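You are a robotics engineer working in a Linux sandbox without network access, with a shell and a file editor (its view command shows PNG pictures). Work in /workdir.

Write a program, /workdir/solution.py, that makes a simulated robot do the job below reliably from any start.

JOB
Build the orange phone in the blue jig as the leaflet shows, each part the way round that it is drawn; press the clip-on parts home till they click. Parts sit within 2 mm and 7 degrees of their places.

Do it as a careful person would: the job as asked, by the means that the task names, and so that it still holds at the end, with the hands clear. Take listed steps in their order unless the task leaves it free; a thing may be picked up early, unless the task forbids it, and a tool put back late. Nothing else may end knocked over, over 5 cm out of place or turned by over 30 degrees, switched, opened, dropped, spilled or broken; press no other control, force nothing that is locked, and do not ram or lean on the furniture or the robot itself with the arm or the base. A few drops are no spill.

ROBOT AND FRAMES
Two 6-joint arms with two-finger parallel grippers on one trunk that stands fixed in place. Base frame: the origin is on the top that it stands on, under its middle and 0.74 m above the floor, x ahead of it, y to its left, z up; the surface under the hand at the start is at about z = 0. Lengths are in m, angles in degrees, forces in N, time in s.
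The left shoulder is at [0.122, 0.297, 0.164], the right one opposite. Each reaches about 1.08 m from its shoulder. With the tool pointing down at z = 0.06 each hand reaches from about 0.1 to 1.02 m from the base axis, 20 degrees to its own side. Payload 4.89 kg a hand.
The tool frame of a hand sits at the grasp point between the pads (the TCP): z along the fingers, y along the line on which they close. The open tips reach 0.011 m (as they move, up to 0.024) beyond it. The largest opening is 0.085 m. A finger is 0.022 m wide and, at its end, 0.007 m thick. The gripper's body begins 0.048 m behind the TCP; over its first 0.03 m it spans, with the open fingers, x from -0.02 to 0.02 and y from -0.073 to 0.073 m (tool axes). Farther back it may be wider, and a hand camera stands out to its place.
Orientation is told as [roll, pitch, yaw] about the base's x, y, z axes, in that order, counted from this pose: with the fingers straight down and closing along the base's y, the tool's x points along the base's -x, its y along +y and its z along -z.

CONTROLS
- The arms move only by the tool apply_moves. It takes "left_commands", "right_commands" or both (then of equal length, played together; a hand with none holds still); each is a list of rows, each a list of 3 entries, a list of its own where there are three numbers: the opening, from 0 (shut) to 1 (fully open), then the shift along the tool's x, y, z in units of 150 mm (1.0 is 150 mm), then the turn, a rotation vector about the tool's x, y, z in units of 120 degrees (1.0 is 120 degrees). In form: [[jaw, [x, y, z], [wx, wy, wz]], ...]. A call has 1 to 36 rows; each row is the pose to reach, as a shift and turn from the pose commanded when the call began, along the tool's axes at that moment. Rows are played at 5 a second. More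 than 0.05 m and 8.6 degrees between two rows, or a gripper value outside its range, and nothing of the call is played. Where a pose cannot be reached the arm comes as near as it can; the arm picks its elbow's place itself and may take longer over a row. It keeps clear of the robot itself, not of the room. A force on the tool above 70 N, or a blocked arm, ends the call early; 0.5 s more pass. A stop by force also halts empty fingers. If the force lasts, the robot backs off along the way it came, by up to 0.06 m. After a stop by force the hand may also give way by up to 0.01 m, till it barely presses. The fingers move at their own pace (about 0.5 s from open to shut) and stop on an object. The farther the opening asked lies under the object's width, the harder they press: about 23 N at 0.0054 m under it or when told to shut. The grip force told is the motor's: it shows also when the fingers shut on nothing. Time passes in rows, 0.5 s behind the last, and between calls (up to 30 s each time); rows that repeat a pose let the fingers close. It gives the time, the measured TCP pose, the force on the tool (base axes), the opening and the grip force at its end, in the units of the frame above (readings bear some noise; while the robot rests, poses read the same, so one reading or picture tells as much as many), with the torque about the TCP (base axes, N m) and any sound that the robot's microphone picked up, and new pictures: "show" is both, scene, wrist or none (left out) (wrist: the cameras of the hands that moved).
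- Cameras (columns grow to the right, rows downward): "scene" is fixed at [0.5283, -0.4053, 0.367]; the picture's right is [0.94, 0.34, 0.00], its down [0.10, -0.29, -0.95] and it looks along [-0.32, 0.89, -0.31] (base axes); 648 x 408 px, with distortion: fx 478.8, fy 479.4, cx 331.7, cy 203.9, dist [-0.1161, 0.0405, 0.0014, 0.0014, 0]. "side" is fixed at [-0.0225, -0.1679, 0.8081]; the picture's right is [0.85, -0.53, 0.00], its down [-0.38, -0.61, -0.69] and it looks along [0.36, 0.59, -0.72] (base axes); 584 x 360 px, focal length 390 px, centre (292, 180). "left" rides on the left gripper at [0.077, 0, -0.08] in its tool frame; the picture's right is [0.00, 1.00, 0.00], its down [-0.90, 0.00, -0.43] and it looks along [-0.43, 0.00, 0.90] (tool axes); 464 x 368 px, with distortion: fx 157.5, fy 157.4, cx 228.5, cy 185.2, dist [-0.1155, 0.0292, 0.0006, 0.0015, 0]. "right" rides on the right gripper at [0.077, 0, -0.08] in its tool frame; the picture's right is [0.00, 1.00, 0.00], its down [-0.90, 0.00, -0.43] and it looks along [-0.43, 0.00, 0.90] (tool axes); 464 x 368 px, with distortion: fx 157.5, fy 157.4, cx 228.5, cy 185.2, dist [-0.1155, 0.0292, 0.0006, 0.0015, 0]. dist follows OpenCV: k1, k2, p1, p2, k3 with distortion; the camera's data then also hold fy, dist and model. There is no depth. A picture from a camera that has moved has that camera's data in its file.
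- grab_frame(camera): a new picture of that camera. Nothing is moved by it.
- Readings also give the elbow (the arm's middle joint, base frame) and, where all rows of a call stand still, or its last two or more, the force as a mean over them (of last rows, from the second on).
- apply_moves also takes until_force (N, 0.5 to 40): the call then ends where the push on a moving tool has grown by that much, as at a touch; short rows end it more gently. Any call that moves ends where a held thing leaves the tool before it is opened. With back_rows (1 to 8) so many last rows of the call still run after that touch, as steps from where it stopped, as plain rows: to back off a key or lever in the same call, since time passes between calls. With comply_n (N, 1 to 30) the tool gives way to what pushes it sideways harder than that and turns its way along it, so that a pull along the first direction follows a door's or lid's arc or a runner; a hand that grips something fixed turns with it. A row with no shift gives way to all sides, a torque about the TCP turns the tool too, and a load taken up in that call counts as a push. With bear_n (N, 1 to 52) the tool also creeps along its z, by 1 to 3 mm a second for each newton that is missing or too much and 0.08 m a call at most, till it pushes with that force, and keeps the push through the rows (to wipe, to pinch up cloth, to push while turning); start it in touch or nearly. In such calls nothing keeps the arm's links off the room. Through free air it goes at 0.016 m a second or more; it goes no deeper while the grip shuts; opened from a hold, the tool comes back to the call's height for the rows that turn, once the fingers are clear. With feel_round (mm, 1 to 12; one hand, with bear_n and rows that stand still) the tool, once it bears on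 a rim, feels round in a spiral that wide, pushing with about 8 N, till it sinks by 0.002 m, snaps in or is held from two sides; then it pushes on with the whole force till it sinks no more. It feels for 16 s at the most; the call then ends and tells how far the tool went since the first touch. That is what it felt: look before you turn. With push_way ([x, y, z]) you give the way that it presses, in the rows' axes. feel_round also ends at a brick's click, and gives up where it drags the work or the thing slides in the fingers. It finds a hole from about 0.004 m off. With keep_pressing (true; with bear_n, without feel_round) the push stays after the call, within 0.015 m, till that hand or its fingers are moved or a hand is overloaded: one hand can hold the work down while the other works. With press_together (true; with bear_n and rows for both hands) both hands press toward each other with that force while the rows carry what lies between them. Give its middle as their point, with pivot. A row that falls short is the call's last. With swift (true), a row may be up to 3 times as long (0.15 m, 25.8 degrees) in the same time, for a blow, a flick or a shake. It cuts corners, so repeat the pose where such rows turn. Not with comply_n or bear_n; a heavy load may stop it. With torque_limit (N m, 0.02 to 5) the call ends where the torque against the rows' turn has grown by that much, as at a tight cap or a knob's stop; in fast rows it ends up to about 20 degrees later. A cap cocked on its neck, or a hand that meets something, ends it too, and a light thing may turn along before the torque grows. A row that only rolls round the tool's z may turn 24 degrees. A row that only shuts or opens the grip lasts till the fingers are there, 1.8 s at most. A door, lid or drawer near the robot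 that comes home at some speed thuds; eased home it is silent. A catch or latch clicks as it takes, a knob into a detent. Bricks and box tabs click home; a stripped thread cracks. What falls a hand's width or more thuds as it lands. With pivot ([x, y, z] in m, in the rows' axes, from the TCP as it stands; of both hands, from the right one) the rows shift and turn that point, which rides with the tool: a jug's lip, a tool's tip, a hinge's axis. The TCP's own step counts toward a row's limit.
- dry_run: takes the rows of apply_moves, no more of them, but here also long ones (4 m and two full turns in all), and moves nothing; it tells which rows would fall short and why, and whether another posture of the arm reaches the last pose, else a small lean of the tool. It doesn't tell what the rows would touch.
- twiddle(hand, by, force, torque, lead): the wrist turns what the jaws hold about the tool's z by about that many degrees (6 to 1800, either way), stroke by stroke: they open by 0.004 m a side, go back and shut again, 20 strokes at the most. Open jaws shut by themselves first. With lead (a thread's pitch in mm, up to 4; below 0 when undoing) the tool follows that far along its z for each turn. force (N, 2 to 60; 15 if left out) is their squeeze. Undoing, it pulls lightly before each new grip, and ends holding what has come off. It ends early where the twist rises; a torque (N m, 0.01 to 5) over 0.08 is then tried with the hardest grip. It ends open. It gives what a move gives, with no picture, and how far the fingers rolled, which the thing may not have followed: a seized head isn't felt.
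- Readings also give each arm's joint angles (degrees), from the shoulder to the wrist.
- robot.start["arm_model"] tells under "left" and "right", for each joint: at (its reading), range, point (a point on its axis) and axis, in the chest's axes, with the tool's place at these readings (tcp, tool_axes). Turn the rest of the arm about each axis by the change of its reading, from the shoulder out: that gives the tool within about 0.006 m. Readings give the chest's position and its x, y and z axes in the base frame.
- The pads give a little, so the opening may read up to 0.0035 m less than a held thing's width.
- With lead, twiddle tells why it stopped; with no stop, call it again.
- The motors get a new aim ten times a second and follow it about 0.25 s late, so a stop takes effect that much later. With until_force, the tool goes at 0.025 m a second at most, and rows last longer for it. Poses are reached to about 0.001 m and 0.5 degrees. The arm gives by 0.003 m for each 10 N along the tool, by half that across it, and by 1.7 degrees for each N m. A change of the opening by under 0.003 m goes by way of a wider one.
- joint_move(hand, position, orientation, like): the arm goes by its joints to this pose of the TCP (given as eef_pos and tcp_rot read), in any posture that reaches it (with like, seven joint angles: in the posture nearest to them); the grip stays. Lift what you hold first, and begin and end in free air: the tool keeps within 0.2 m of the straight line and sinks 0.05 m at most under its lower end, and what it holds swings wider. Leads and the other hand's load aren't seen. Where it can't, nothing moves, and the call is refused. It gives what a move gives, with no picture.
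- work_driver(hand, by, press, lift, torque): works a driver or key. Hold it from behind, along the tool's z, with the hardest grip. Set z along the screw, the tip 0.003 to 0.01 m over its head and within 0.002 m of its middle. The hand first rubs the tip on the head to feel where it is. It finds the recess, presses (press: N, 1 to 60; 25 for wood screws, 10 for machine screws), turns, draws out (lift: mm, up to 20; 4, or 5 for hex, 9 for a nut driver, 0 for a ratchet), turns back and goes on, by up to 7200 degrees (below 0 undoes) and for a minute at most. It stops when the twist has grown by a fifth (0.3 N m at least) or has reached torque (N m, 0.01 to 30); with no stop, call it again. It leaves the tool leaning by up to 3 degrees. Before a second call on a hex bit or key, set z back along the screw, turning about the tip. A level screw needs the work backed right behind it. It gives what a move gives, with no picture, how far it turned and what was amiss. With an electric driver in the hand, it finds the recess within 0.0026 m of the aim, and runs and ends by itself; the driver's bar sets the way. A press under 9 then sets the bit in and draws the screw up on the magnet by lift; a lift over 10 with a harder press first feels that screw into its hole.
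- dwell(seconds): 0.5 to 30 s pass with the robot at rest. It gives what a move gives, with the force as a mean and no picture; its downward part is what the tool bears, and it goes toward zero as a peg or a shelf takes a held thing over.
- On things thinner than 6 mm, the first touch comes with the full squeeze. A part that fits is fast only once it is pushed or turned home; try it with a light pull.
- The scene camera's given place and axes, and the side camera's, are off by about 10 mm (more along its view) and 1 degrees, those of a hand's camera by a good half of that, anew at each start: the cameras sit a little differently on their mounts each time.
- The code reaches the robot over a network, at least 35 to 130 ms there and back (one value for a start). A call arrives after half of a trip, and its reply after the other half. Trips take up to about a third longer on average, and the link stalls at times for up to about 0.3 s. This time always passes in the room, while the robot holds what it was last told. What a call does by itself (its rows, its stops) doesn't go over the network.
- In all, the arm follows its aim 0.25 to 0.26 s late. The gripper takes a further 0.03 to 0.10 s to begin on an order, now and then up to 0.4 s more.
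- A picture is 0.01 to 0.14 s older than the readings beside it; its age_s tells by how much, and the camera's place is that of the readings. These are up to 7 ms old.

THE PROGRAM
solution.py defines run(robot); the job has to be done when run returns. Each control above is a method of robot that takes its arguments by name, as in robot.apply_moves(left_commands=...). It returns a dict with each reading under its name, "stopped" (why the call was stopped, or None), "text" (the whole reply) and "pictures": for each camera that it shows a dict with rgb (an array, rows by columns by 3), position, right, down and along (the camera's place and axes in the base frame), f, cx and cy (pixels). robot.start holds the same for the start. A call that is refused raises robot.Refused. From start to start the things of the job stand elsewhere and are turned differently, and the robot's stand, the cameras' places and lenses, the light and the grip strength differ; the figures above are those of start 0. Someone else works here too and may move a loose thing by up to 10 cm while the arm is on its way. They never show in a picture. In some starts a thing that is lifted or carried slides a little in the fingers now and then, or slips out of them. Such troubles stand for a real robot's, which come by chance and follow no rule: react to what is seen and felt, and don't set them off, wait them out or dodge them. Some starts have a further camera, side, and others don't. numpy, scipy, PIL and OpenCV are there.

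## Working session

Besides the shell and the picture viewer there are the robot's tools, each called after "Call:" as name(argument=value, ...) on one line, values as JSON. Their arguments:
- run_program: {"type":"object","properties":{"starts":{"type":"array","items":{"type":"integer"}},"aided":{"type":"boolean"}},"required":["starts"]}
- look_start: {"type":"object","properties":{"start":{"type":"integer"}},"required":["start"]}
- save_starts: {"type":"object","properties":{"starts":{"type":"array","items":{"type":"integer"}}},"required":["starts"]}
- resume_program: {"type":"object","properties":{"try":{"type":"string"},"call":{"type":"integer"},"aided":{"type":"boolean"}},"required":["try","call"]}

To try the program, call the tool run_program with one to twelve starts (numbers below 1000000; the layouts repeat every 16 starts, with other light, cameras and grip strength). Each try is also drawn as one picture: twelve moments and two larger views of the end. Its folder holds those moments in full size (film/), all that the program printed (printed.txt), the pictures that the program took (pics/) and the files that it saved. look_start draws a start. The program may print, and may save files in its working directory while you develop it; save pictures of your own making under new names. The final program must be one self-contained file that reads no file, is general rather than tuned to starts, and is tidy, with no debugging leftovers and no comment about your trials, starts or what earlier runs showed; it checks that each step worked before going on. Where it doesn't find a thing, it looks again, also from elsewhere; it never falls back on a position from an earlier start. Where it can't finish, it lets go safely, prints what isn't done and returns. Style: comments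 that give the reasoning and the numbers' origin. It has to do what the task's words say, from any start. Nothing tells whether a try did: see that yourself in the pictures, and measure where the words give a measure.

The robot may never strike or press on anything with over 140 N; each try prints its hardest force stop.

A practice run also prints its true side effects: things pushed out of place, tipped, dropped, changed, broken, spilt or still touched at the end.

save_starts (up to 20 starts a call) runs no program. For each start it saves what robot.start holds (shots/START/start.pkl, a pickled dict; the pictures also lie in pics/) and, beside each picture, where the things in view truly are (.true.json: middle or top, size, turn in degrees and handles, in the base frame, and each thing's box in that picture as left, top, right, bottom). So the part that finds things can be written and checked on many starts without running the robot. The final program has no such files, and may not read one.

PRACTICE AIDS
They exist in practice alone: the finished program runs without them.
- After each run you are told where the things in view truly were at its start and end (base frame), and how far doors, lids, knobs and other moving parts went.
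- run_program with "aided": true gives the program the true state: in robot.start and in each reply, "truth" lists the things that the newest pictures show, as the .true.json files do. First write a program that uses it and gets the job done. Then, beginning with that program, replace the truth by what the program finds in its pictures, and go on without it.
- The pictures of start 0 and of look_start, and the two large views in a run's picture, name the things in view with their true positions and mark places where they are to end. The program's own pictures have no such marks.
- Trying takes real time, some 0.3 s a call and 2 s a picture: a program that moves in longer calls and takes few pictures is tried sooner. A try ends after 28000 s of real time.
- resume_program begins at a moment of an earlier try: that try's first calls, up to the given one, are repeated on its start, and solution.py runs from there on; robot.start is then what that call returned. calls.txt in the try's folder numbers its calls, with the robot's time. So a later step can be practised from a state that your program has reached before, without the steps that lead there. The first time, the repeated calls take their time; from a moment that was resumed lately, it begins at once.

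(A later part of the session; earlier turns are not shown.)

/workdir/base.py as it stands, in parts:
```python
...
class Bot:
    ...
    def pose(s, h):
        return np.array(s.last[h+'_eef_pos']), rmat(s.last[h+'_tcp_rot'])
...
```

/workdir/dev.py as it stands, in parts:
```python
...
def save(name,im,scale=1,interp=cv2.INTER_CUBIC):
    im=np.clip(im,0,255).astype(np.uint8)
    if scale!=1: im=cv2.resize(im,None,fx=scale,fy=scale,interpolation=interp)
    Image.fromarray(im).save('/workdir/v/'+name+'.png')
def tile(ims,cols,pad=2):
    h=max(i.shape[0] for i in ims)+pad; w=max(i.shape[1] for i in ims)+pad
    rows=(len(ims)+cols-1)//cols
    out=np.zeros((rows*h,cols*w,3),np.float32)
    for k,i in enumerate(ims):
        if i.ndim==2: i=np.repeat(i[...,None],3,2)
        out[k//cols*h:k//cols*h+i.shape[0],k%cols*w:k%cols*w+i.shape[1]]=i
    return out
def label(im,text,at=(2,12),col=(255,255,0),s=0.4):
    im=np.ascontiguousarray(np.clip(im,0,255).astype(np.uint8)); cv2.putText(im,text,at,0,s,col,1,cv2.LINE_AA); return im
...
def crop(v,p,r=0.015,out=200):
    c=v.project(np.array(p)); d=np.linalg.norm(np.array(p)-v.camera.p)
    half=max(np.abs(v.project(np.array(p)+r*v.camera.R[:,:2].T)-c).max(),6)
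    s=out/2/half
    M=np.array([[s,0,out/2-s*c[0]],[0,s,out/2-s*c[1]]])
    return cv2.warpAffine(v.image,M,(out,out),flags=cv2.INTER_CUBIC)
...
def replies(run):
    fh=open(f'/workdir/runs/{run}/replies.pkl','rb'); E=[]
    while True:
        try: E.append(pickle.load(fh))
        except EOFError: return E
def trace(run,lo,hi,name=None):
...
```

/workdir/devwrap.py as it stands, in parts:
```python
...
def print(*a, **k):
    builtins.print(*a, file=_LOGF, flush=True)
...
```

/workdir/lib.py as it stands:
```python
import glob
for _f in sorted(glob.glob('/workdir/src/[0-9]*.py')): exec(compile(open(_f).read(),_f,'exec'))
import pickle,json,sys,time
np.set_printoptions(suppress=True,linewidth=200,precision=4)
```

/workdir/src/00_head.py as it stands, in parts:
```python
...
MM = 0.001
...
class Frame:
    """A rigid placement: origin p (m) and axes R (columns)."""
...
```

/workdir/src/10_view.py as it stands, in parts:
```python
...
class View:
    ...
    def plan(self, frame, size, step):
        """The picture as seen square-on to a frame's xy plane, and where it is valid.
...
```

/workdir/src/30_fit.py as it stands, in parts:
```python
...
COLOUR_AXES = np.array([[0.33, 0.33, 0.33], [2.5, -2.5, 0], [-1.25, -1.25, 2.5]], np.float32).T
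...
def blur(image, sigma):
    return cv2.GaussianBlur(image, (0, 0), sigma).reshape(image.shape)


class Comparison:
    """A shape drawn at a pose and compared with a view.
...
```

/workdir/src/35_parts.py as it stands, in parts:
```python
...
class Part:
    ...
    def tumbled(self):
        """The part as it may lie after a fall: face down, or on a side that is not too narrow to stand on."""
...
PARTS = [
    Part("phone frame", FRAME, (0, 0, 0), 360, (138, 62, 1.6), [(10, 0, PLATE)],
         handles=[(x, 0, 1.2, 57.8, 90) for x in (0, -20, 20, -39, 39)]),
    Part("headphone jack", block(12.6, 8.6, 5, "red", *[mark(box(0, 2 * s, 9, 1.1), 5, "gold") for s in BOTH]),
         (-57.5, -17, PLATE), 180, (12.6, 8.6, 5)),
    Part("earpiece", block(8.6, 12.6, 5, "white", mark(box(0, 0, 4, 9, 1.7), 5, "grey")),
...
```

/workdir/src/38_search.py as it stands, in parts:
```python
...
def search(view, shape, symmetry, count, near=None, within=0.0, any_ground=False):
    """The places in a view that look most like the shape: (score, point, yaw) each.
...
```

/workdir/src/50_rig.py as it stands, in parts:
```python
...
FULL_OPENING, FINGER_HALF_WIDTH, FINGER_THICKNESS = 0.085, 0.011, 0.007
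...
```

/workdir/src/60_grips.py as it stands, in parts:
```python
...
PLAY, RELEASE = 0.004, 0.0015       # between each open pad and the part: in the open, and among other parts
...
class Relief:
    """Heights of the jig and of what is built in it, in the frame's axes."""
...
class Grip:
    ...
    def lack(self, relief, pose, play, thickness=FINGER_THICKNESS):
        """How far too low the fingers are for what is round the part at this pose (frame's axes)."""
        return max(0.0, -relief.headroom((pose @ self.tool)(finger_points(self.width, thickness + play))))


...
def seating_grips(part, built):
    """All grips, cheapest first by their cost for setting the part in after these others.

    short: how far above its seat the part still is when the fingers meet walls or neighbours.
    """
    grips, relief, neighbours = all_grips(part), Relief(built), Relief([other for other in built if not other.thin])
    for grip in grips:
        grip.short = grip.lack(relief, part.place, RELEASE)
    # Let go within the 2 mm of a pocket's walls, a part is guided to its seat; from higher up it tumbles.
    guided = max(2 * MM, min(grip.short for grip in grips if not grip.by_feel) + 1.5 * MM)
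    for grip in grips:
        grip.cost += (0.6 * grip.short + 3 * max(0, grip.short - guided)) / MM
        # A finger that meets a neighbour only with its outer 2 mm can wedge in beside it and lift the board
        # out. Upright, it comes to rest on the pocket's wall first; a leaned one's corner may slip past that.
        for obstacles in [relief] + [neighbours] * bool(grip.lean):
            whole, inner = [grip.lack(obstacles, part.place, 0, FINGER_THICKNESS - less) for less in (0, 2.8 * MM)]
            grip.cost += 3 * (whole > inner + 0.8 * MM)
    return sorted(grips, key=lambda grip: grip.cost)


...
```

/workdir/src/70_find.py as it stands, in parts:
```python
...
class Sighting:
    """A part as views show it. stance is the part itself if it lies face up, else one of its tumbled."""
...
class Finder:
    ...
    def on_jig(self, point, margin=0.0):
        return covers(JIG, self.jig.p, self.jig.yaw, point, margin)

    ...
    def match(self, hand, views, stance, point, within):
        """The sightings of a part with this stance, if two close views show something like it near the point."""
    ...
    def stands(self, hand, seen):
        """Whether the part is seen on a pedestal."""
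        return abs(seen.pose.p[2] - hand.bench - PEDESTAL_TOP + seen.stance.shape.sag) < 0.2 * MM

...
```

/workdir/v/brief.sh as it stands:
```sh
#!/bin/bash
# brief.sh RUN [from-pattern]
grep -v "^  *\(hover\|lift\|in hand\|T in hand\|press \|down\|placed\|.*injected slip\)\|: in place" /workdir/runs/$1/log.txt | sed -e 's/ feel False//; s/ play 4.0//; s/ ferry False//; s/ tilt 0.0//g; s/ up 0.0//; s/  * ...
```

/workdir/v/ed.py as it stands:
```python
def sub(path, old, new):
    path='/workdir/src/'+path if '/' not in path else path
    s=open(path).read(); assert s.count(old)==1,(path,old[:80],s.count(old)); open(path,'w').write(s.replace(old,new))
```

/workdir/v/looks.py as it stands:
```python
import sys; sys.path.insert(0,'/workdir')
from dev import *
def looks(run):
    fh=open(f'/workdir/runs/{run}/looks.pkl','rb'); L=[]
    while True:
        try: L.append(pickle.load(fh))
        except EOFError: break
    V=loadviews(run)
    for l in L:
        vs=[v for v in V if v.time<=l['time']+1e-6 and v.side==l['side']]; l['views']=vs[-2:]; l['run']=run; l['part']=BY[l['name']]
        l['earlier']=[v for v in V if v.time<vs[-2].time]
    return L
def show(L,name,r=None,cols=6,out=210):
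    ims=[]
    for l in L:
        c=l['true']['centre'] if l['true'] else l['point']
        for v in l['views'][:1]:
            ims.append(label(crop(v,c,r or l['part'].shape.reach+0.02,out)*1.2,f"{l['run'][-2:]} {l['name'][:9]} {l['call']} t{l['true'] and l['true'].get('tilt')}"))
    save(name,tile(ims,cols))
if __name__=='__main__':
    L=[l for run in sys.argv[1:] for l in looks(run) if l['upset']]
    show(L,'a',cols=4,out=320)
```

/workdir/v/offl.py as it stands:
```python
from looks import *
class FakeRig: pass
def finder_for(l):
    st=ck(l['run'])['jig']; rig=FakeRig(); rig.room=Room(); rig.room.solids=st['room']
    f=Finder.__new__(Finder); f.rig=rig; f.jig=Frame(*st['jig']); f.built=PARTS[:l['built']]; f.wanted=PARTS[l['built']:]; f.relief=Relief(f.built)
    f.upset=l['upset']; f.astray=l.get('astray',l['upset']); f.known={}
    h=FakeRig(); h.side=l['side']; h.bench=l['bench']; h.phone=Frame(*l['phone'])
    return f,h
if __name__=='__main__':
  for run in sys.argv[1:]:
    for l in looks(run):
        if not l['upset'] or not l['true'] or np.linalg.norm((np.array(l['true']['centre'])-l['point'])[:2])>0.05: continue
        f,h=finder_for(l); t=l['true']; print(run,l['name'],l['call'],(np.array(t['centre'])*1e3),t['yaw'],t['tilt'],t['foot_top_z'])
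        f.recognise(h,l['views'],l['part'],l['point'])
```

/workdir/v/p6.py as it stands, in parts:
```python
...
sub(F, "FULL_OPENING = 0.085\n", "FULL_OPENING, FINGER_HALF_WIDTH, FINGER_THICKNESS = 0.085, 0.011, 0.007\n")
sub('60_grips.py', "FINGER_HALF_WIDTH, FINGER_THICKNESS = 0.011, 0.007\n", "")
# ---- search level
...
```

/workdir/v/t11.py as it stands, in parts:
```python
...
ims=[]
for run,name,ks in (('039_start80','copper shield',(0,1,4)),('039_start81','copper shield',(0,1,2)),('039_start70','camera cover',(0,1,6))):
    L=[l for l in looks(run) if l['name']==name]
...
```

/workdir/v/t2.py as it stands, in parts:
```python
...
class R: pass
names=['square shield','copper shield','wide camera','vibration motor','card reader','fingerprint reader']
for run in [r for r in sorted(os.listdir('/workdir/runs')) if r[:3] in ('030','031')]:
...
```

```bash
cd /workdir/v && cat > t12.py <<'EOF'
import sys; sys.path.insert(0,'/workdir')
from dev import *
import os
R=replies('039_start80')
print([(n,r['heard']) for n,tag,kw,r in R if r.get('heard') and 600<n<830])
trace('039_start80',665,672,'wide camera')
trace('039_start80',820,826,'wide camera')
for run in sorted(os.listdir('../runs')):
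    if int(run[:3])>=30 and os.path.exists(f'../runs/{run}/replies.pkl'):
        s=[(n,tag,r['heard']) for n,tag,kw,r in replies(run) if r.get('heard') and r['heard']!='snap' and r['heard']!=['snap']]
        if s: print(run,s)
EOF
python3 t12.py | cut -c1-330; sed -n '/== card reader/,/== copper/p' ../runs/039_start80/log.txt | sed -n '16,32p' | cut -c1-170
```

```text
[(667, 'snap'), (668, 'pop'), (669, 'snap'), (670, 'pop'), (790, 'pop'), (815, 'snap')]
665 l 1 {} t1070.5 [313.7 459.5  55. ] w12.1 f18.2 [0.3 0.3 0.3] rel [-7.8 16.4 33.3] yaw -180 tilt 0 
666 l 1 {} t1071.3 [314.7 459.6  55.2] w12.1 f18.5 [ 0.1  0.1 -0.6] rel [-8.  15.4 33.4] yaw -180 tilt 0 
667 l 14 {'bear_n': 2} t1074.7 [314.4 459.3  49.5] w11.6 f18.7 [-0.2 -0.8  0.4] rel [-4.  15.6 28. ] yaw -180 tilt 1 
668 l 5 {'bear_n': 2} t1076.2 [314.5 459.3  49.2] w12.0 f18.2 [ 0.1 -0.4  3.9] rel [-3.8 16.5 29.1] yaw -178 tilt 1 
669 l 1 {} t1077.2 [314.2 459.3  48.9] w14.5 f0.1 [-1.6  0.5  2.6] rel [-3.6 16.8 29. ] yaw -177 tilt 1 
670 l 3 {} t1078.5 [314.9 459.6  66.6] w14.7 f0.1 [ 0.2  0.7 -0.4] rel [-13.7  18.1  39.7] yaw -170 tilt 2 
671 l 8 {} t1080.7 [312.5 395.4  88.6] w14.7 f0.0 [ 0.1 -0.2  0.6] rel [80.8 19.8 60.5] yaw -170 tilt 2 
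672 l 1 {'show': 'wrist'} t1081.5 [312.4 395.6  88.4] w14.7 f0.1 [ 0.8 -0.7  0.3] rel [80.6 19.9 60.3] yaw -170 tilt 2 
820 l 1 {} t1302.2 [314.4 472.2  52.6] w20.2 f0.1 [1.  0.1 0.7] rel [-4.7 15.5 27.5] yaw 146 tilt 0 
821 l 1 {} t1303.0 [314.4 472.2  52.6] w20.2 f0.1 [0.3 0.2 0. ] rel [-4.7 15.5 27.5] yaw 146 tilt 0 
822 l 1 {} t1303.8 [314.4 472.2  52.6] w20.2 f0.0 [-0.4 -0.4 -0.3] rel [-4.7 15.5 27.5] yaw 146 tilt 0 
823 l 1 {} t1304.6 [314.7 471.9  53.6] w20.2 f0.1 [ 1.   0.2 -0.4] rel [-4.3 15.4 28.5] yaw 146 tilt 0 
824 l 1 {} t1305.4 [314.5 472.6  53.1] w20.2 f0.1 [-0.3  0.1  0.5] rel [-5.  15.2 28. ] yaw 146 tilt 0 
825 l 2 {} t1307.1 [314.5 472.6  53.1] w5.9 f0.0 [0.5 1.  0.8] rel [-5.  15.2 28. ] yaw 146 tilt 0 
826 l 3 {} t1308.2 [313.3 472.5  83.8] w5.9 f0.1 [0.1 0.4 0.4] rel [-5.5 16.3 58.8] yaw 146 tilt 0 
031_start48 [(473, 'main camera', 'pop')]
031_start52 [(860, 'camera cover', 'pop')]
039_start71 [(481, 'square shield', 'pop')]
039_start80 [(668, 'copper shield', 'pop'), (670, 'copper shield', 'pop'), (790, 'copper shield', 'pop'), (978, 'large bracket', 'pop'), (988, 'large bracket', 'pop'), (1045, 'large bracket', 'pop'), (1055, 'large bracket', 'pop'), (1106, 'large bracket', 'pop'), (1115, 'large bracket', 'pop'), (1165, 'large bracket', 'pop'), (1
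  copper shield: the left hand does not come to rest at [0.31 0.24 0.02]
      T lies [302. 249.   2.] yaw -114.0 tilt 0 z [0.0, 0.004] asked [302. 249.] jig [186. -28.] call 643
  left seen [0: [301.5 248.7  -0.4] 65 tilt 0.0 0.78 0.87] [1: [301.5 248.7  -0.4] 65 tilt 0.0 0.76 0.86]
  hover [-0.23 -0.19  0.  ] expl 0.93
  grip s0 c90 l42>42 feel False play 4.0 tips 0.6 up 0.0 short 3.1 cost 0.5 ferry False left: w 0.3 f 18.3 [0.31 0.05 0.07]
  lift [ 0.01  0.21 -0.18]
  in hand [-0.16 -0.    0.  ] expl 0.74 w 0.3 f 18.8
      T in hand [-0.1  0.6  2.2] yaw 1 tilt 0
  in hand [-0.21 -0.    0.  ] expl 0.80 w -0.2 f 17.9
      T in hand [0.4 0.4 2.8] yaw 0 tilt 0
   >> 668 heard: pop
  down [0.13 0.18 0.72] [-0.23  0.07  2.26] ['snap', 'pop']
   >> 670 heard: pop
  placed [-1.72  2.1 ] -2.9 expl 0.92; phone [-0.16 -0.08] -0.06 ['snap', 'pop', 'snap', 'pop']
      T placed [-2.   2.   0.8] yaw -4 tilt 3
  copper shield: it lies 2.7 mm and 3 degrees off its place
  change 0.40 median 0.04 at [317. 475.  23.]
```

```bash
cd /workdir/v && cat > stats.py <<'EOF'
import sys,re,os,collections
S=collections.defaultdict(lambda:[0,0,[]])
for run in sorted(os.listdir('/workdir/runs')):
    p=f'/workdir/runs/{run}/log.txt'
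    if int(run[:3])<int(sys.argv[1]) or not os.path.exists(p): continue
    L=open(p).read().splitlines(); blocks=[]; cur=[]
    for l in L:
        if l.startswith('=='): blocks.append((l[3:].split(':')[0],cur)); cur=[]
        else: cur.append(l)
    for name,b in blocks:
        idx=[i for i,l in enumerate(b) if l.startswith('  grip')]
        for k,i in enumerate(idx):
            seg=b[i:idx[k+1] if k+1<len(idx) else None]; g=b[i]
            if 'ferry True' in g or any('INJECT' in l for l in seg) or not any(l.startswith('  down') for l in seg): continue
            m=re.search(r'c(\d+) l(-?\d+).*short ([\d.]+)',g); key=(name,int(m[1])%180,abs(int(m[2]))>0)
            d=[j for j,l in enumerate(seg) if l.startswith('  down')][0]
            end=[j for j,l in enumerate(seg) if j>d and 'seen' in l]; rest=seg[d:end[0] if end else None]
            bad=any(l.startswith('  '+name+':') for l in rest) or any('heard: pop' in l for l in seg)
            S[key][0]+=1; S[key][1]+=bad
            if bad: S[key][2].append(f"{run[1:3]}/{run[9:]} c{m[1]} l{m[2]} s{m[3]}")
for k,v in S.items():
    if v[1] or k[2]: print(k,*v)
print(sum(v[0] for v in S.values()),sum(v[1] for v in S.values()))
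EOF
python3 stats.py 30 | cut -c1-220; cat t7.py; ./brief.sh 039_start71 | sed -n '/== main camera/,/== square/p' | cut -c1-160;  grep -B8 -A8 "heard: pop" ../runs/039_start71/log.txt | cut -c1-150 | grep -v "hand\|hover"
```

```text
('phone frame', 90, True) 6 0 []
('loudspeaker', 90, False) 15 1 ['31/50 c90 l0 s0.6']
('port board', 0, True) 35 6 ['38/67 c180 l-12 s0.9', '38/67 c0 l12 s0.9', '38/67 c180 l-12 s0.9', '38/67 c0 l12 s0.9', '38/67 c0 l-22 s1.0', '38/67 c180 l22 s1.0']
('square shield', 90, False) 28 1 ['39/71 c90 l0 s1.2']
('copper shield', 0, False) 25 1 ['31/48 c0 l0 s2.3']
('battery', 90, False) 31 6 ['38/66 c270 l0 s0.0', '38/66 c270 l0 s0.0', '38/66 c90 l0 s0.0', '38/66 c90 l0 s0.0', '38/66 c90 l0 s0.0', '38/66 c270 l0 s0.0']
('link strip', 0, False) 23 1 ['30/44 c180 l0 s4.9']
('large bracket', 90, True) 4 1 ['39/80 c90 l-32 s0.0']
('back cover', 90, True) 6 0 []
('camera cover', 90, False) 19 3 ['31/52 c90 l0 s1.6', '39/70 c90 l0 s1.9', '39/70 c270 l0 s1.6']
('loudspeaker', 0, True) 3 0 []
('large bracket', 90, False) 19 4 ['39/80 c270 l0 s0.0', '39/80 c90 l0 s0.0', '39/80 c270 l0 s0.0', '39/80 c270 l0 s0.0']
('headphone jack', 0, True) 4 0 []
('copper shield', 90, True) 2 1 ['39/80 c90 l42 s3.1']
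('loudspeaker', 90, True) 2 0 []
('main board', 90, True) 6 0 []
('main camera', 0, True) 6 1 ['31/48 c0 l-12 s2.2']
('square shield', 90, True) 2 0 []
('headphone jack', 0, False) 2 1 ['30/47 c180 l0 s0.6']
('card reader', 0, True) 3 0 []
('headphone jack', 90, True) 1 0 []
('battery', 90, True) 3 0 []
('large bracket', 0, True) 1 0 []
('small bracket', 90, True) 3 0 []
('port board', 90, False) 1 1 ['38/67 c270 l0 s2.9']
('link strip', 90, False) 9 9 ['38/67 c90 l0 s1.8', '38/67 c270 l0 s1.8', '38/67 c270 l0 s1.8', '38/67 c90 l0 s1.8', '38/67 c90 l0 s1.8', '38/67 c270 l0 s1.8', '38/67 c90 l0 s1.8', '38/67 c270 l0 s1.8', '38/67 c270 l0 s1
('copper shield', 0, True) 1 0 []
('small bracket', 0, True) 1 0 []
580 37
import sys; sys.path.insert(0,'/workdir')
from dev import *
for i,p in enumerate(PARTS):
    G=seating_grips(p,PARTS[:i]); seen=[]; s=''
    for g in G:
        k=(g.closing%180,g.lean if g.closing<180 else -g.lean,g.by_feel)
        if k not in seen:
            seen.append(k); c=g.tips.mean(0)*1e3
            if len(seen)<=6: s+=f" | c{k[0]} l{k[1]}{'F'*g.by_feel} ({c[0]:.0f},{c[1]:.0f}) z{g.tips[:,2].min()*1e3:.1f} s{g.short*1e3:.1f} {g.cost:.1f}"
    print(p.name[:9],s)
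== main camera: call 450 t 746 cpu 48
 T lies [189. 158. 15.] yaw -78 tilt 0 z [0.013, 0.017]  jig [ 177. -140.] call 456
 left seen [0: [189.7 157. 12.4] 13 0.47 0.48]
 grip s0 c90 l0>0 tips 0.6 short 1.2 cost -2.9 left: w 0.3
 >> 481 heard: pop
 T placed [-0.5 0.5 -0.2] yaw 0 tilt 0
== square shield: call 490 t 801 cpu 50
  grip s0 c90 l0>0 feel False play 4.0 tips 0.6 up 0.0 short 1.2 cost -2.9 ferry False left: w 0.3 f 26.0 [ 0.05 -0.04  0.49]
  lift [-0.02 -0.02  0.25]
  down [0.15 0.35 1.41] [-0.18 -0.01  0.98] ['snap']
   >> 481 heard: pop
  placed [ 0.01 -0.04] 0.6 expl 0.94; phone [0.02 0.24] -0.10 ['snap', 'pop']
      T placed [-0.5  0.5 -0.2] yaw 0 tilt 0
  press 4N: 0.21 ['snap', 'pop', 'snap']
  press 9N: -0.09 ['snap', 'pop', 'snap']
== square shield: call 490 t 801 cpu 50
square shield: in place, clicked home
      T lies [144. 292.   2.] yaw -38.0 tilt 0 z [0.0, 0.004] asked [143. 290.] jig [  43. -185.] call 497
  right seen [0: [143.4 292.1   0. ] 142 tilt 0.0 0.90 0.90]
```

```bash
cd /workdir/v && cat > t13.py <<'EOF'
import sys; sys.path.insert(0,'/workdir')
from dev import *
for i,p in enumerate(PARTS):
    G=seating_grips(p,PARTS[:i]); seen=[]; s=''; nb=Relief([o for o in PARTS[:i] if not o.thin])
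    nb2=Relief([o for o in PARTS[:i] if not o.thin]); 
    for g in G:
        k=(g.closing%180,g.lean if g.closing<180 else -g.lean,g.by_feel)
        if k not in seen and g.cost<G[0].cost+4.5:
            seen.append(k); L=[g.lack(nb,p.place,0,FINGER_THICKNESS-less)*1e3 for less in (-RELEASE,0,2.8*MM,4.5*MM)]
            if max(L)>0.5 or len(seen)==1: s+=f"\n    c{k[0]} l{k[1]}{'F'*g.by_feel} s{g.short*1e3:.1f} c{g.cost:.1f} nb {np.round(L,1)}"
    if 'nb [0. 0. 0. 0.]' not in s or s.count('\n')>1: print(p.name,s)
EOF
python3 t13.py
```

```text
headphone jack 
    c90 l0 s0.6 c-3.8 nb [0. 0. 0. 0.]
    c0 l-32 s1.0 c-1.8 nb [0.6 0.6 0.  0. ]
    c0 l32 s1.0 c-1.8 nb [0.6 0.6 0.  0. ]
    c0 l-42 s1.1 c-1.4 nb [0.7 0.7 0.  0. ]
    c0 l42 s1.1 c-1.3 nb [0.7 0.7 0.  0. ]
earpiece 
    c0 l0 s0.6 c-3.8 nb [0. 0. 0. 0.]
    c0 l-12 s0.8 c-2.7 nb [0.7 0.7 0.7 0.7]
selfie camera 
    c0 l0 s0.9 c-3.6 nb [0.5 0.5 0.  0. ]
    c0 l12 s1.1 c-2.6 nb [0.7 0.7 0.  0. ]
    c0 l-12 s1.1 c-2.6 nb [0.7 0.7 0.  0. ]
    c0 l22 s1.2 c-2.1 nb [0.8 0.8 0.  0. ]
    c0 l-22 s1.2 c-2.1 nb [0.8 0.8 0.  0. ]
vibration motor 
    c0 l0 s1.1 c-3.4 nb [0.7 0.7 0.7 0.7]
    c90 l12 s1.0 c-2.4 nb [0.7 0.7 0.  0. ]
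    c90 l22 s0.9 c-2.0 nb [0.8 0.8 0.  0. ]
    c90 l-32 s1.5 c-1.5 nb [0.7 0.7 0.  0. ]
    c90 l-42 s1.6 c-1.1 nb [0.7 0.7 0.  0. ]
loudspeaker 
    c0 l0 s0.6 c-3.8 nb [0.2 0.2 0.  0. ]
    c0 l32 s1.0 c-1.8 nb [0.6 0.6 0.  0. ]
    c0 l-32 s1.0 c-1.8 nb [0.6 0.6 0.  0. ]
    c90 l32 s1.0 c-1.8 nb [0.6 0.6 0.  0. ]
    c0 l42 s1.1 c-1.4 nb [0.7 0.7 0.  0. ]
    c0 l-42 s1.1 c-1.4 nb [0.7 0.7 0.  0. ]
    c90 l42 s1.1 c-1.4 nb [0.7 0.7 0.  0. ]
port board 
    c0 l12 s0.9 c-2.7 nb [0. 0. 0. 0.]
    c0 l0 s1.9 c-2.1 nb [1.5 1.5 0.  0. ]
wide camera 
    c90 l0 s1.2 c-3.4 nb [0. 0. 0. 0.]
    c0 l0 s1.5 c-2.3 nb [1.5 0.  0.  0. ]
    c0 l12 s1.7 c-1.3 nb [1.7 0.  0.  0. ]
    c0 l-12 s1.7 c-1.3 nb [1.7 0.  0.  0. ]
    c0 l22 s1.8 c-0.9 nb [1.8 0.  0.  0. ]
    c0 l-22 s1.8 c-0.9 nb [1.8 0.  0.  0. ]
    c0 l32 s1.9 c-0.4 nb [1.9 0.  0.  0. ]
    c0 l-32 s1.9 c-0.4 nb [1.9 0.  0.  0. ]
    c0 l42 s2.0 c0.2 nb [2. 0. 0. 0.]
    c0 l-42 s2.0 c0.2 nb [2. 0. 0. 0.]
main camera 
    c0 l0 s2.2 c-2.7 nb [2.2 2.  0.  0. ]
    c0 l12 s2.0 c1.0 nb [2. 2. 0. 0.]
    c0 l-12 s2.2 c1.1 nb [2.2 2.2 0.  0. ]
    c0 l22 s2.0 c1.4 nb [2. 2. 0. 0.]
    c0 l-22 s2.3 c1.5 nb [2.3 2.3 0.  0. ]
square shield 
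    c90 l0 s1.5 c-3.2 nb [0. 0. 0. 0.]
    c90 l12 s2.1 c-1.6 nb [2.1 2.1 2.1 2.1]
    c0 l-42 s2.2 c0.3 nb [2.2 2.2 2.2 2.2]
card reader 
    c0 l0 s1.6 c-2.9 nb [0. 0. 0. 0.]
    c0 l32 s2.0 c-1.2 nb [0.6 0.6 0.  0. ]
    c0 l-32 s1.6 c-1.0 nb [0.7 0.7 0.  0. ]
    c0 l22 s2.0 c1.4 nb [2.  1.6 0.  0. ]
copper shield 
    c0 l0 s2.6 c-2.2 nb [2.6 0.  0.  0. ]
    c0 l-12 s2.8 c-1.5 nb [2.8 1.5 1.5 0. ]
    c0 l12 s2.9 c-1.4 nb [2.9 2.9 2.9 2.6]
    c0 l22 s2.9 c-1.1 nb [2.9 2.1 2.1 0. ]
    c0 l-22 s2.9 c-1.1 nb [2.9 2.7 2.7 0. ]
    c0 l32 s3.0 c-0.6 nb [3.  1.2 1.2 0. ]
    c0 l-32 s3.0 c-0.6 nb [3. 3. 3. 0.]
    c0 l42 s3.1 c-0.2 nb [3.1 0.  0.  0. ]
    c0 l-42 s3.3 c0.2 nb [3.3 3.3 3.3 0. ]
    c90 l42 s3.1 c0.2 nb [3.1 2.6 2.6 0. ]
    c90 l32 s3.2 c0.4 nb [3.2 2.9 2.9 0. ]
link strip 
    c0 l0 s4.9 c-1.2 nb [4.9 4.9 4.9 4.9]
    c0 l0F s3.3 c2.0 nb [3.3 3.3 3.3 3.3]
    c90 l0F s1.8 c2.4 nb [1.8 1.8 1.8 1.8]
large bracket 
    c90 l0 s0.0 c-4.8 nb [0. 0. 0. 0.]
    c0 l0 s0.9 c-3.6 nb [0.9 0.9 0.9 0.9]
    c0 l12 s1.1 c-2.6 nb [1.1 1.1 1.1 1.1]
    c0 l-12 s1.1 c-2.6 nb [1.1 1.1 1.1 1.1]
    c0 l22 s1.2 c-2.1 nb [1.2 1.2 1.2 1.2]
    c0 l-22 s1.2 c-2.1 nb [1.2 1.2 1.2 1.2]
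    c0 l32 s1.3 c-1.7 nb [1.3 1.3 1.3 1.3]
    c0 l-32 s1.3 c-1.7 nb [1.3 1.3 1.3 1.3]
    c0 l42 s1.4 c-1.2 nb [1.4 1.4 1.4 1.4]
    c0 l-42 s1.4 c-1.2 nb [1.4 1.4 1.4 1.4]
small bracket 
    c90 l0 s0.0 c-4.5 nb [0. 0. 0. 0.]
    c0 l0 s0.9 c-3.6 nb [0.9 0.9 0.9 0. ]
    c0 l12 s1.1 c-2.6 nb [1.1 1.1 1.1 0. ]
    c0 l-12 s1.1 c-2.6 nb [1.1 1.1 1.1 0. ]
    c0 l22 s1.2 c-2.1 nb [1.2 1.2 1.2 0. ]
    c0 l-22 s1.2 c-2.1 nb [1.2 1.2 1.2 0. ]
    c0 l32 s1.3 c-1.7 nb [1.3 1.3 1.3 0. ]
    c0 l-32 s1.3 c-1.7 nb [1.3 1.3 1.3 0. ]
    c0 l42 s1.4 c-1.2 nb [1.4 1.4 1.4 0. ]
    c0 l-42 s1.4 c-1.2 nb [1.4 1.4 1.4 0. ]
fingerprint reader 
    c0 l0 s2.0 c-2.9 nb [2. 2. 2. 2.]
    c90 l0 s2.0 c-2.9 nb [2. 2. 2. 2.]
    c0 l12 s2.0 c-2.0 nb [2. 2. 2. 2.]
    c0 l-12 s2.0 c-2.0 nb [2. 2. 2. 2.]
    c90 l12 s2.0 c-2.0 nb [2. 2. 2. 2.]
    c90 l-12 s2.0 c-2.0 nb [2. 2. 2. 2.]
    c0 l22 s2.0 c-1.6 nb [2. 2. 2. 2.]
    c90 l22 s2.0 c-1.6 nb [2. 2. 2. 2.]
    c0 l-22 s2.0 c-1.6 nb [2. 2. 2. 2.]
    c90 l-22 s2.3 c-1.5 nb [2.3 2.3 2.3 2.3]
    c0 l32 s2.0 c-1.2 nb [2. 2. 2. 2.]
    c0 l-32 s2.0 c-1.2 nb [2. 2. 2. 2.]
    c90 l32 s2.4 c-1.0 nb [2.4 2.4 2.4 2.4]
    c90 l-32 s2.4 c-1.0 nb [2.4 2.4 2.4 2.4]
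    c0 l42 s2.5 c-0.5 nb [2.5 2.5 2.5 2.5]
    c0 l-42 s2.5 c-0.5 nb [2.5 2.5 2.5 2.5]
    c90 l42 s2.5 c-0.5 nb [2.5 2.5 2.5 2.5]
    c90 l-42 s2.5 c-0.5 nb [2.5 2.5 2.5 2.5]
camera cover 
    c0 l0 s1.9 c-3.0 nb [1.9 1.9 1.9 1.9]
    c90 l0 s1.9 c-3.0 nb [1.9 1.9 1.9 1.9]
    c90 l12 s2.1 c-2.0 nb [2.1 2.1 2.1 2.1]
    c90 l-12 s2.1 c-2.0 nb [2.1 2.1 2.1 2.1]
    c0 l12 s2.1 c-2.0 nb [2.1 2.1 2.1 2.1]
    c0 l-12 s2.1 c-2.0 nb [2.1 2.1 2.1 2.1]
    c90 l22 s2.2 c-1.5 nb [2.2 2.2 2.2 2.2]
    c90 l-22 s2.2 c-1.5 nb [2.2 2.2 2.2 2.2]
    c0 l22 s2.2 c-1.5 nb [2.2 2.2 2.2 2.2]
    c0 l-22 s2.2 c-1.5 nb [2.2 2.2 2.2 2.2]
    c90 l32 s2.3 c-1.1 nb [2.3 2.3 2.3 2.3]
    c90 l-32 s2.3 c-1.1 nb [2.3 2.3 2.3 2.3]
    c0 l32 s2.3 c-1.1 nb [2.3 2.3 2.3 2.3]
    c0 l-32 s2.3 c-1.1 nb [2.3 2.3 2.3 2.3]
    c0 l42 s2.4 c-0.6 nb [2.4 2.4 2.4 2.4]
    c0 l-42 s2.4 c-0.6 nb [2.4 2.4 2.4 2.4]
    c90 l42 s2.4 c-0.6 nb [2.4 2.4 2.4 2.4]
    c90 l-42 s2.4 c-0.6 nb [2.4 2.4 2.4 2.4]
```

```bash
cd /workdir/v && python3 - <<'EOF'
from ed import sub
sub('60_grips.py','''        for obstacles in [relief] + [neighbours] * bool(grip.lean):
            whole, inner = [grip.lack(obstacles, part.place, 0, FINGER_THICKNESS - less) for less in (0, 2.8 * MM)]
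            grip.cost += 3 * (whole > inner + 0.8 * MM)
''','''        for obstacles, outer, cost in [(relief, 2.8 * MM, 3)] + [(neighbours, 4.5 * MM, 7)] * bool(grip.lean):
            whole, inner = [grip.lack(obstacles, part.place, 0, FINGER_THICKNESS - less) for less in (0, outer)]
            grip.cost += cost * (whole > inner + 0.9 * MM)
''')
sub('60_grips.py','''only with its outer 2 mm can wedge''','''only with its outer edge can wedge''')
EOF
python3 t7.py | cut -c1-230 | sed -n '8,13p;16,17p'
cat > t14.py <<'EOF'
from offl import *
import os
def contrast(view, stance, pose):
    size=(0.75*stance.sides[:2]/(0.5*MM)).astype(int)
    image,_=view.plan(pose@Frame([0,0,stance.shape.height]),size,0.5*MM)
    logs=blur(np.log(image+25),0.8)
    return np.linalg.norm((logs-blur(logs,4))@COLOUR_AXES*[1,0.4,0.4],axis=-1).max()
out=[]
for run in sorted(os.listdir('../runs')):
    if int(run[:3])<36 or not os.path.exists(f'../runs/{run}/looks.pkl'): continue
    for l in looks(run):
        p=l['part']
        if p.name not in ('copper shield','square shield','camera cover'): continue
        if l['true'] and np.linalg.norm((np.array(l['true']['centre'])-l['point'])[:2])>0.04: continue
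        f,h=finder_for(l); s=f.match(h,l['views'],p,l['point'],0.012 if f.on_jig(l['point']) else 0.04)
        if s and s[0].agreed>0.4:
            c=[contrast(v,p,s[0].pose) for v in l['views']]
            out.append((max(c),c,p.name,run[-2:],l['call'],crop(l['views'][int(np.argmax(c))],s[0].pose([0,0,0.004]),p.shape.reach+0.002,100)))
out.sort(key=lambda o:o[0])
print([(round(float(o[0]),2),o[2][:3],o[3]) for o in out])
save('a',tile([label(o[5]*1.2,f"{o[0]:.2f} {o[3]}") for o in out[:40]],10))
EOF
python3 t14.py
```

```text
port boar  | c0 l12 (0,8) z-2.4 s0.9 -2.7 | c0 l-12 (0,-8) z-2.4 s0.9 -2.7 | c0 l22 (0,8) z-2.4 s1.0 -2.3 | c0 l-22 (0,-8) z-2.4 s1.0 -2.3 | c0 l0 (0,0) z-1.6 s1.9 -2.1 | c0 l32 (0,7) z-2.4 s1.1 -1.8
wide came  | c90 l0 (1,0) z0.6 s1.2 -3.4 | c90 l12 (-8,0) z0.6 s1.4 -2.4 | c90 l-12 (8,0) z0.6 s1.4 -2.4 | c0 l0 (0,0) z1.4 s1.5 -2.3 | c90 l22 (-8,0) z0.6 s1.5 -2.0 | c90 l-22 (8,0) z0.6 s1.5 -2.0
main came  | c0 l0 (0,2) z0.6 s2.2 -2.7 | c0 l12 (0,7) z0.6 s2.0 5.0 | c0 l-12 (0,-8) z0.6 s2.2 5.1 | c0 l22 (0,6) z0.6 s2.0 5.4 | c0 l-22 (0,-8) z0.6 s2.3 5.5 | c0 l32 (0,5) z0.6 s2.0 5.8
square sh  | c90 l0 (1,0) z0.3 s1.5 -3.2 | c90 l-12 (8,0) z0.3 s1.7 -2.3 | c90 l22 (-8,0) z0.3 s1.8 -1.8 | c90 l-22 (8,0) z0.3 s1.8 -1.8 | c90 l12 (-7,0) z0.6 s2.1 -1.6 | c90 l32 (-7,0) z0.3 s1.9 -1.3
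card read  | c0 l0 (0,-8) z0.2 s1.6 -2.9 | c0 l-12 (0,-8) z0.2 s1.8 -2.2 | c0 l-22 (0,-9) z0.2 s1.9 -1.7 | c0 l32 (0,7) z0.2 s2.0 -1.2 | c0 l22 (0,6) z1.0 s1.2 -1.2 | c0 l-32 (0,-8) z0.6 s1.6 -1.0
copper sh  | c0 l0 (0,-10) z0.3 s2.6 -2.2 | c0 l12 (0,7) z0.3 s2.9 -1.4 | c0 l-12 (0,-10) z1.1 s2.0 -1.1 | c0 l22 (0,6) z1.1 s2.1 -0.6 | c0 l32 (0,5) z0.3 s3.0 -0.6 | c0 l42 (0,6) z0.3 s3.1 -0.2
large bra  | c90 l0 (0,0) z0.6 s0.0 -4.8 | c90 l12 (-8,0) z0.6 s0.0 -4.0 | c90 l-12 (8,0) z0.6 s0.0 -4.0 | c0 l0 (0,0) z5.2 s0.9 -3.6 | c90 l22 (-8,0) z0.6 s0.0 -3.5 | c90 l-22 (8,0) z0.6 s0.0 -3.5
small bra  | c90 l0 (0,0) z2.8 s0.0 -4.5 | c90 l12 (-8,0) z2.8 s0.0 -3.6 | c90 l-12 (8,0) z2.8 s0.0 -3.6 | c0 l0 (0,0) z5.2 s0.9 -3.6 | c90 l-22 (6,0) z0.6 s0.2 -3.4 | c90 l22 (-8,0) z2.8 s0.0 -3.2
[(0.05, 'cam', '70'), (0.06, 'squ', '77'), (0.06, 'squ', '70'), (0.07, 'squ', '67'), (0.07, 'cop', '70'), (0.08, 'squ', '75'), (0.08, 'squ', '81'), (0.08, 'squ', '75'), (0.09, 'squ', '81'), (0.09, 'squ', '66'), (0.09, 'squ', '67'), (0.09, 'cop', '67'), (0.09, 'cop', '70'), (0.1, 'cam', '70'), (0.1, 'cam', '70'), (0.1, 'cam', '70'), (0.1, 'squ', '66'), (0.1, 'cam', '70'), (0.11, 'cop', '66'), (0.11, 'cam', '70'), (0.11, 'squ', '81'), (0.11, 'squ', '73'), (0.11, 'cop', '66'), (0.11, 'cop', '77'), (0.11, 'cop', '81'), (0.11, 'cop', '66'), (0.12, 'squ', '78'), (0.12, 'squ', '66'), (0.12, 'squ', '78'), (0.12, 'cam', '70'), (0.12, 'cop', '67'), (0.12, 'squ', '81'), (0.12, 'cop', '78'), (0.12, 'cop', '66'), (0.12, 'squ', '79'), (0.12, 'cam', '70'), (0.13, 'cop', '66'), (0.13, 'squ', '76'), (0.13, 'squ', '78'), (0.13, 'cop', '66'), (0.13, 'cop', '80'), (0.13, 'squ', '76'), (0.13, 'cop', '76'), (0.13, 'cop', '70'), (0.15, 'cop', '80'), (0.15, 'squ', '80'), (0.15, 'cop', '72'), (0.15, 'cam', '70'), (0.15, 'squ',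 '72'), (0.15, 'cop', '81'), (0.15, 'cop', '80'), (0.16, 'cop', '73'), (0.16, 'cam', '70'), (0.16, 'squ', '73'), (0.17, 'cop', '66'), (0.17, 'cop', '80'), (0.17, 'cop', '80'), (0.18, 'cop', '80'), (0.19, 'cop', '75'), (0.19, 'cop', '80'), (0.19, 'squ', '71'), (0.2, 'cop', '80'), (0.2, 'cop', '80'), (0.21, 'cam', '75'), (0.22, 'cop', '80'), (0.22, 'cop', '71'), (0.23, 'cop', '80'), (0.24, 'cam', '70'), (0.25, 'cop', '80'), (0.48, 'cam', '77'), (0.51, 'cam', '78'), (0.52, 'cam', '78'), (0.52, 'cam', '81'), (0.57, 'cam', '70'), (0.58, 'cam', '75'), (0.63, 'cam', '72'), (0.64, 'cam', '71'), (0.65, 'cam', '73')]
```

View /workdir/v/a.png

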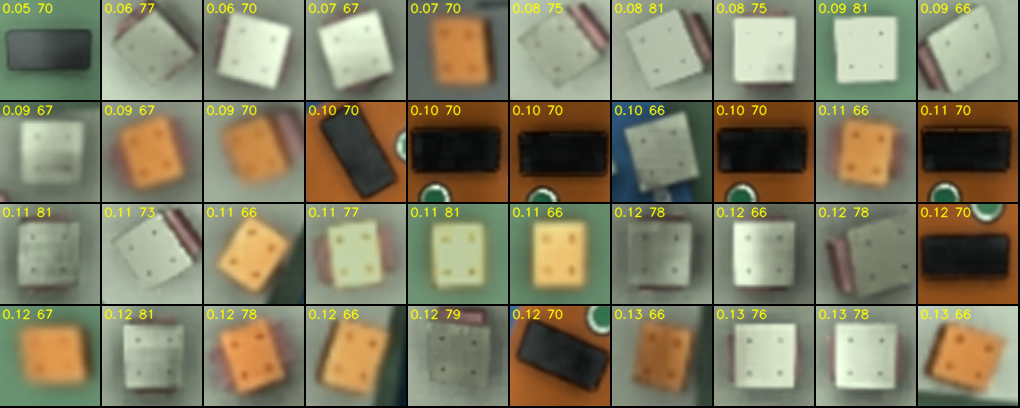

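```bash
cd /workdir/v && cat > t14.py <<'EOF'
from offl import *
import os,collections
out=collections.defaultdict(list)
for run in sorted(os.listdir('../runs')):
    if int(run[:3])<36 or not os.path.exists(f'../runs/{run}/looks.pkl'): continue
    for l in looks(run):
        p=l['part']
        if p.name not in ('copper shield','square shield','camera cover'): continue
        if l['true'] and np.linalg.norm((np.array(l['true']['centre'])-l['point'])[:2])>0.04: continue
        f,h=finder_for(l); s=f.match(h,l['views'],p,l['point'],0.012 if f.on_jig(l['point']) else 0.04)
        if s and s[0].agreed>0.4:
            s=s[0]; d=Sighting(p.tumbled[0],s.pose,[Comparison(v,p.tumbled[0].shape,s.pose) for v in l['views']]); s.compared=[Comparison(v,p.shape,s.pose) for v in l['views']]
            out[p.name].append((round(float(np.log((1-d.agreed)/(1-s.agreed))),3),run[-2:]+'*'*(not f.stands(h,s))))
for k,v in out.items(): print(k,' '.join(f'{a}/{b}' for a,b in sorted(v)))
EOF
python3 t14.py
```

```text
square shield 0.012/75 0.014/67* 0.015/75 0.016/78* 0.017/81 0.023/77 0.023/81 0.026/67 0.026/81 0.027/66* 0.027/78 0.037/73 0.037/81* 0.039/66 0.044/66 0.046/73 0.048/70 0.053/71 0.058/76 0.062/79 0.065/72 0.077/78 0.091/80 0.102/76
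copper shield 0.008/66* 0.01/67* 0.011/80* 0.012/66* 0.013/67 0.013/70 0.013/80* 0.014/66* 0.014/66* 0.014/80* 0.016/80* 0.016/80* 0.016/81 0.017/80 0.019/66* 0.021/76 0.022/80* 0.023/78 0.026/81* 0.028/80* 0.03/77 0.031/72 0.032/66 0.034/75 0.037/80* 0.043/73 0.045/66* 0.046/80* 0.048/70* 0.051/70* 0.06/71 0.06/80* 0.075/80*
camera cover 0.001/70* 0.002/70* 0.002/70* 0.002/70* 0.003/70* 0.003/70* 0.004/70* 0.004/70* 0.005/70* 0.007/70* 0.012/70* 0.012/75* 0.235/78 0.259/81 0.266/75 0.297/78* 0.346/70 0.356/77 0.404/71 0.448/72 0.504/73
```

```bash
cd /workdir && for s in $(seq 70 81); do echo "$s: $(tail -2 runs/039_start$s/printed.txt | head -1 | cut -c1-200)"; done; grep -l "leant" runs/039*/log.txt; grep -h "  change" runs/039*/log.txt | awk '{print $2}' | sort | uniq -c | tr '\n' ' '; cd v; python3 slips.py 039 | cut -c1-200
```

```text
70: copper shield 2; small bracket 2; camera cover 10 FAILED
71: main camera 2; card reader 2; back cover 2
72: loudspeaker 2; wide camera 2
73: link strip 3
74: earpiece 0 FAILED
75: camera cover 2
76: link strip 12 FAILED
77: battery 2; link strip 2
78: port board 2; card reader 5; back cover 2; camera cover 2
79: selfie camera 4; wide camera 4; card reader 7 FAILED
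80: copper shield 8; large bracket 11 FAILED
81: earpiece 7; vibration motor 2; copper shield 3
      1 0.07       1 0.11       1 0.13       2 0.14       1 0.15       4 0.16       3 0.17       3 0.18       1 0.19       1 0.21       1 0.23       1 0.26       1 0.28       4 0.32       3 0.33       1 0.34       2 0.35       5 0.36       5 0.37       4 0.38      16 0.39       3 0.40 039_start70 1002 camera cover left 5 rows from [290.  74.  59.] to [289.  74.  61.] stopped in r -> None
039_start70 1170 camera cover right 5 rows from [288.  75.  58.] to [287.  75.  60.] stopped in r -> None
039_start73 671 link strip left 5 rows from [342.  40.  22.] to [342.  40.  26.]  -> (array([339.,  37.,   8.]), -158.0, 13)
039_start75 637 battery right 22 rows from [273. 340.  57.] to [318.  16.  59.] stopped in r -> (array([308.,  97.,   8.]), -82.0, 12)
039_start78 948 small bracket left 1 rows from [276. 528.  56.] to [276. 528.  56.] stopped in r -> None
039_start81 709 square shield right 3 rows from [ 276. -119.   42.] to [ 276. -119.   62.]  -> (array([ 276., -118.,   15.]), -75.0, 0)
```

```bash
cd /workdir && for a in "73 battery link" "77 battery link" "78 square card" "81 headphone earpiece" "79 earpiece selfie"; do set -- $a; echo "#### $1"; v/brief.sh 039_start$1 | sed -n "/== $2/,/== $3/p" | grep -v "^==" | sed -e 's/ jig \[/ j[/; s/ call.*//; s/z \[[^]]*\]//; s/stopped in row.*//' | cut -c1-130 | tail -n +4; done
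```

```text
#### 73
 INJECT link strip at [337. -8. 55.]
 the fingers stand 65.2 mm apart instead of 69.5
 change 0.13 median 0.04 at [330. 14. 23.]
 T lies [344. 36. 8.] yaw -161 tilt 14   j[-101. 13.]
 right seen [0: [344.1 36.4 5.7] 19 tilt 13.6 0.72 0.76]
 T lies [344. 36. 8.] yaw -161 tilt 14   j[-101. 13.]
 left seen [0: [342.8 35.2 6. ] 19 tilt 12.9 0.65 0.70]
 grip s0 c0 l0>0 feel True tips 0 up -3.7 short 3.3 cost 4.6 left: w -1
 link strip: the fingers stand 65.1 mm apart instead of 69.5
 the fingers stand 65.1 mm apart instead of 69.5
 change 0.18 median 0.07 at [328. -28. 23.]
 T lies [339. 37. 8.] yaw -158 tilt 13   j[-102. 8.]
 right seen
 T lies [339. 37. 8.] yaw -158 tilt 13   j[-102. 8.]
 right seen [0: [339.4 36.6 6.2] 22 tilt 12.8 0.61 0.68]
 T lies [339. 37. 8.] yaw -158 tilt 13   j[-102. 8.]
 left seen [0: [337.9 35.4 5.6] 22 tilt 12 0.57 0.67]
 grip s0 c180 l0>0 feel True play 1.5 tips 0 up -1.7 short 3.3 cost 7.9 right: w 0.6
 T placed [ 0.3 0.5 -1.6] yaw 1 tilt 0
#### 77
 INJECT link strip at [327. 186. 56.]
 the fingers stand 64.7 mm apart instead of 69.5
 change 0.17 median 0.06 at [321. 217. 23.]
 T lies [328. 201. 26.] yaw -90 tilt 0   j[-16. -2.]
 left seen [0: [328.4 202.1 24.2] 89 0.33 0.46]
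 grip s0 c180 l0>0 feel True tips 0 up -3.6 short 3.3 cost 2.9 left: w 0.4
 T placed [-0.8 0.5 -1.6] yaw 1 tilt 0
#### 78
 T lies [251. 531. 8.] yaw -42 tilt 0   j[-196. -78.]
 left seen [0: [251.3 531. 5.3] 138 0.73 0.79] [1: [278.7 556.3 5.3] 171 0.49 0.61] [2: [273.1 519.3 5.3] 169 0.48 0.57]
 grip s0 c0 l-12>-12 tips 0.6 up 6.7 short 1.4 cost 1.4 left: w -5.5
 card reader: the fingers stand 8.3 mm apart instead of 13.8
 T lies [251. 531. 8.] yaw -42 tilt 0   j[-196. -78.]
 left seen [0: [251.6 531.1 5.3] 138 0.78 0.82] [1: [278.6 555.3 5.3] 170 0.41 0.57] [2: [273.4 519.9 5.3] 171 0.56 0.61]
 grip s0 c90 l32>32 tips 0.6 short 4.5 cost 3.8 ferry True left: w -0.1
 change 0.21 median 0.03 at [314. 401. 23.]
 T lies [423. 335. 2.] yaw -91 tilt 0   j[-0. 93.]
 left seen
 T lies [423. 335. 2.] yaw -91 tilt 0   j[-0. 93.]
 left seen [0: [424. 335.6 -0.5] 89 0.90 0.89] [1: [423.9 335.5 -0.5] 89 0.63 0.54]
 grip s0 c180 l0>0 tips 0.6 short 1.2 cost -2.5 left: w -0
 INJECT card reader at [350. 349. 61.]
 the fingers stand 8.7 mm apart instead of 13.8
 change 0.38 median 0.05 at [369. 345. 23.]
 T lies [371. 346. 10.] yaw -91 tilt 0   j[-11. 41.]
 left seen [0: [371.6 346. 7.3] 89 0.87 0.89] [1: [371.6 346. 7.3] 89 0.68 0.72]
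 grip s0 c180 l12>12 tips 0.2 short 1.8 cost -1.4 left: w 0.6
 T placed [ 0. 0.5 -0.2] yaw -180 tilt 0
#### 81
 INJECT earpiece at [322. -47. 63.]
 the fingers stand 4.3 mm apart instead of 8.6
 change 0.18 median 0.02 at [327. 160. 23.]
 T lies [270. -42. 3.] yaw 79 tilt 180   j[127. -60.]
 right seen
 T lies [270. -42. 3.] yaw 79 tilt 180   j[127. -60.]
 right seen [0: [269.9 -42.1 -0.4] 79 0.96 0.82] [1: [269.9 -42.1 -0.4] 79 0.96 0.95]
 grip s1 c180 l48>-32 tips 0.6 short 0 cost -7.4 ferry True right: w 0.3
 change 0.16 median 0.02 at [331. 160. 23.]
 T lies [238. 88. 7.] yaw 46 tilt 90   j[ -3. -92.]
 right seen
 T lies [238. 88. 7.] yaw 46 tilt 90   j[ -3. -92.]
 right seen [2: [237.5 87.9 -0.4] -135 0.91 0.91] [3: [238.8 88.9 -0.4] 133 0.50 0.55]
 grip s2 c180 l0>48 tips 3.6 short 0 cost -8.5 ferry True right: w 0.5
 change 0.16 median 0.03 at [314. 141. 23.]
 T lies [240. 80. 3.] yaw 0 tilt 180   j[ 5. -90.]
 right seen
 T lies [240. 80. 3.] yaw 0 tilt 180   j[ 5. -90.]
 right seen [0: [240.4 80.2 -0.4] 1 0.92 0.81] [1: [240.4 80.2 -0.4] 0 0.92 0.94] [3: [239.9 80.4 -0.4] 180 0.48 0.54]
 grip s1 c180 l48>-32 tips 0.6 short 0 cost -6.9 ferry True right: w 0
 change 0.14 median 0.02 at [314. 141. 23.]
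 T lies [420. 94. 7.] yaw 0 tilt 90   j[-9. 90.]
 right seen [2: [420.2 94.3 -0.4] -179 0.93 0.90] [3: [421.5 94.4 -0.4] -90 0.51 0.58]
 grip s2 c180 l0>48 tips 3.6 short 0 cost -8.5 ferry True right: w 0.6
 change 0.14 median 0.02 at [314. 141. 23.]
 T lies [240. 79. 3.] yaw -1 tilt 180   j[ 6. -90.]
 right seen [0: [239.9 79.4 -0.4] -0 0.93 0.80] [1: [239.9 79.4 -0.4] -1 0.93 0.94] [3: [239.6 79.6 -0.4] 179 0.49 0.55]
 grip s1 c90 l-32>48 tips 0.6 short 0 cost -5.5 ferry True right: w 0.2
 change 0.11 median 0.02 at [314. 149. 23.]
 T lies [420. 75. 3.] yaw 88 tilt 0   j[10. 90.]
 right seen [0: [419.8 75.7 -0.4] 89 0.91 0.88] [1: [419.7 75.6 -0.4] 89 0.60 0.65]
 grip s0 c180 l0>0 tips 1.4 short 0.6 cost -3.7 right: w 0.7
 T placed [-0.5 0. -1.3] yaw -180 tilt 0
#### 79
 INJECT selfie camera at [ 379. -199. 63.]
 the fingers stand 4.3 mm apart instead of 9.6
 change 0.16 median 0.04 at [ 365. -137. 23.]
 T lies [ 395. -205. 5.] yaw -74 tilt 90   j[140. 65.]
 right seen
 T lies [ 395. -205. 5.] yaw -74 tilt 90   j[140. 65.]
 right seen [2: [ 395.5 -205.2 -0.3] 107 0.77 0.81]
 T lies [ 395. -205. 5.] yaw -74 tilt 90   j[140. 65.]
 left seen [2: [ 393.7 -206.1 -0.8] 106 0.74 0.82]
 grip s2 c180 l0>48 tips 0.6 short 0 cost -8 ferry True left: w 0.3
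 change 0.17 median 0.03 at [324. 16. 23.]
 T lies [427. -73. 3.] yaw 12 tilt 180   j[ 8. 97.]
 left seen
 T lies [427. -73. 3.] yaw 12 tilt 180   j[ 8. 97.]
 left seen [0: [425.8 -73.8 -0.8] 12 0.80 0.71] [1: [425.8 -73.8 -0.8] 12 0.76 0.85]
 grip s1 c270 l48>-32 tips 0.6 short 0 cost -6.9 ferry True left: w 0.9
 change 0.16 median 0.03 at [284. -38. 23.]
 T lies [241. -47. 3.] yaw 0 tilt 0   j[-18. -89.]
 left seen
 T lies [241. -47. 3.] yaw 0 tilt 0   j[-18. -89.]
 left seen [0: [239.8 -47.4 -0.8] 0 0.77 0.80] [1: [239.9 -47. -0.8] 0 0.36 0.58]
 grip s0 c0 l0>0 tips 1.1 short 0.9 cost -3.6 left: w 0.5
 T placed [-0.5 -0. -1.3] yaw 90 tilt 0
```

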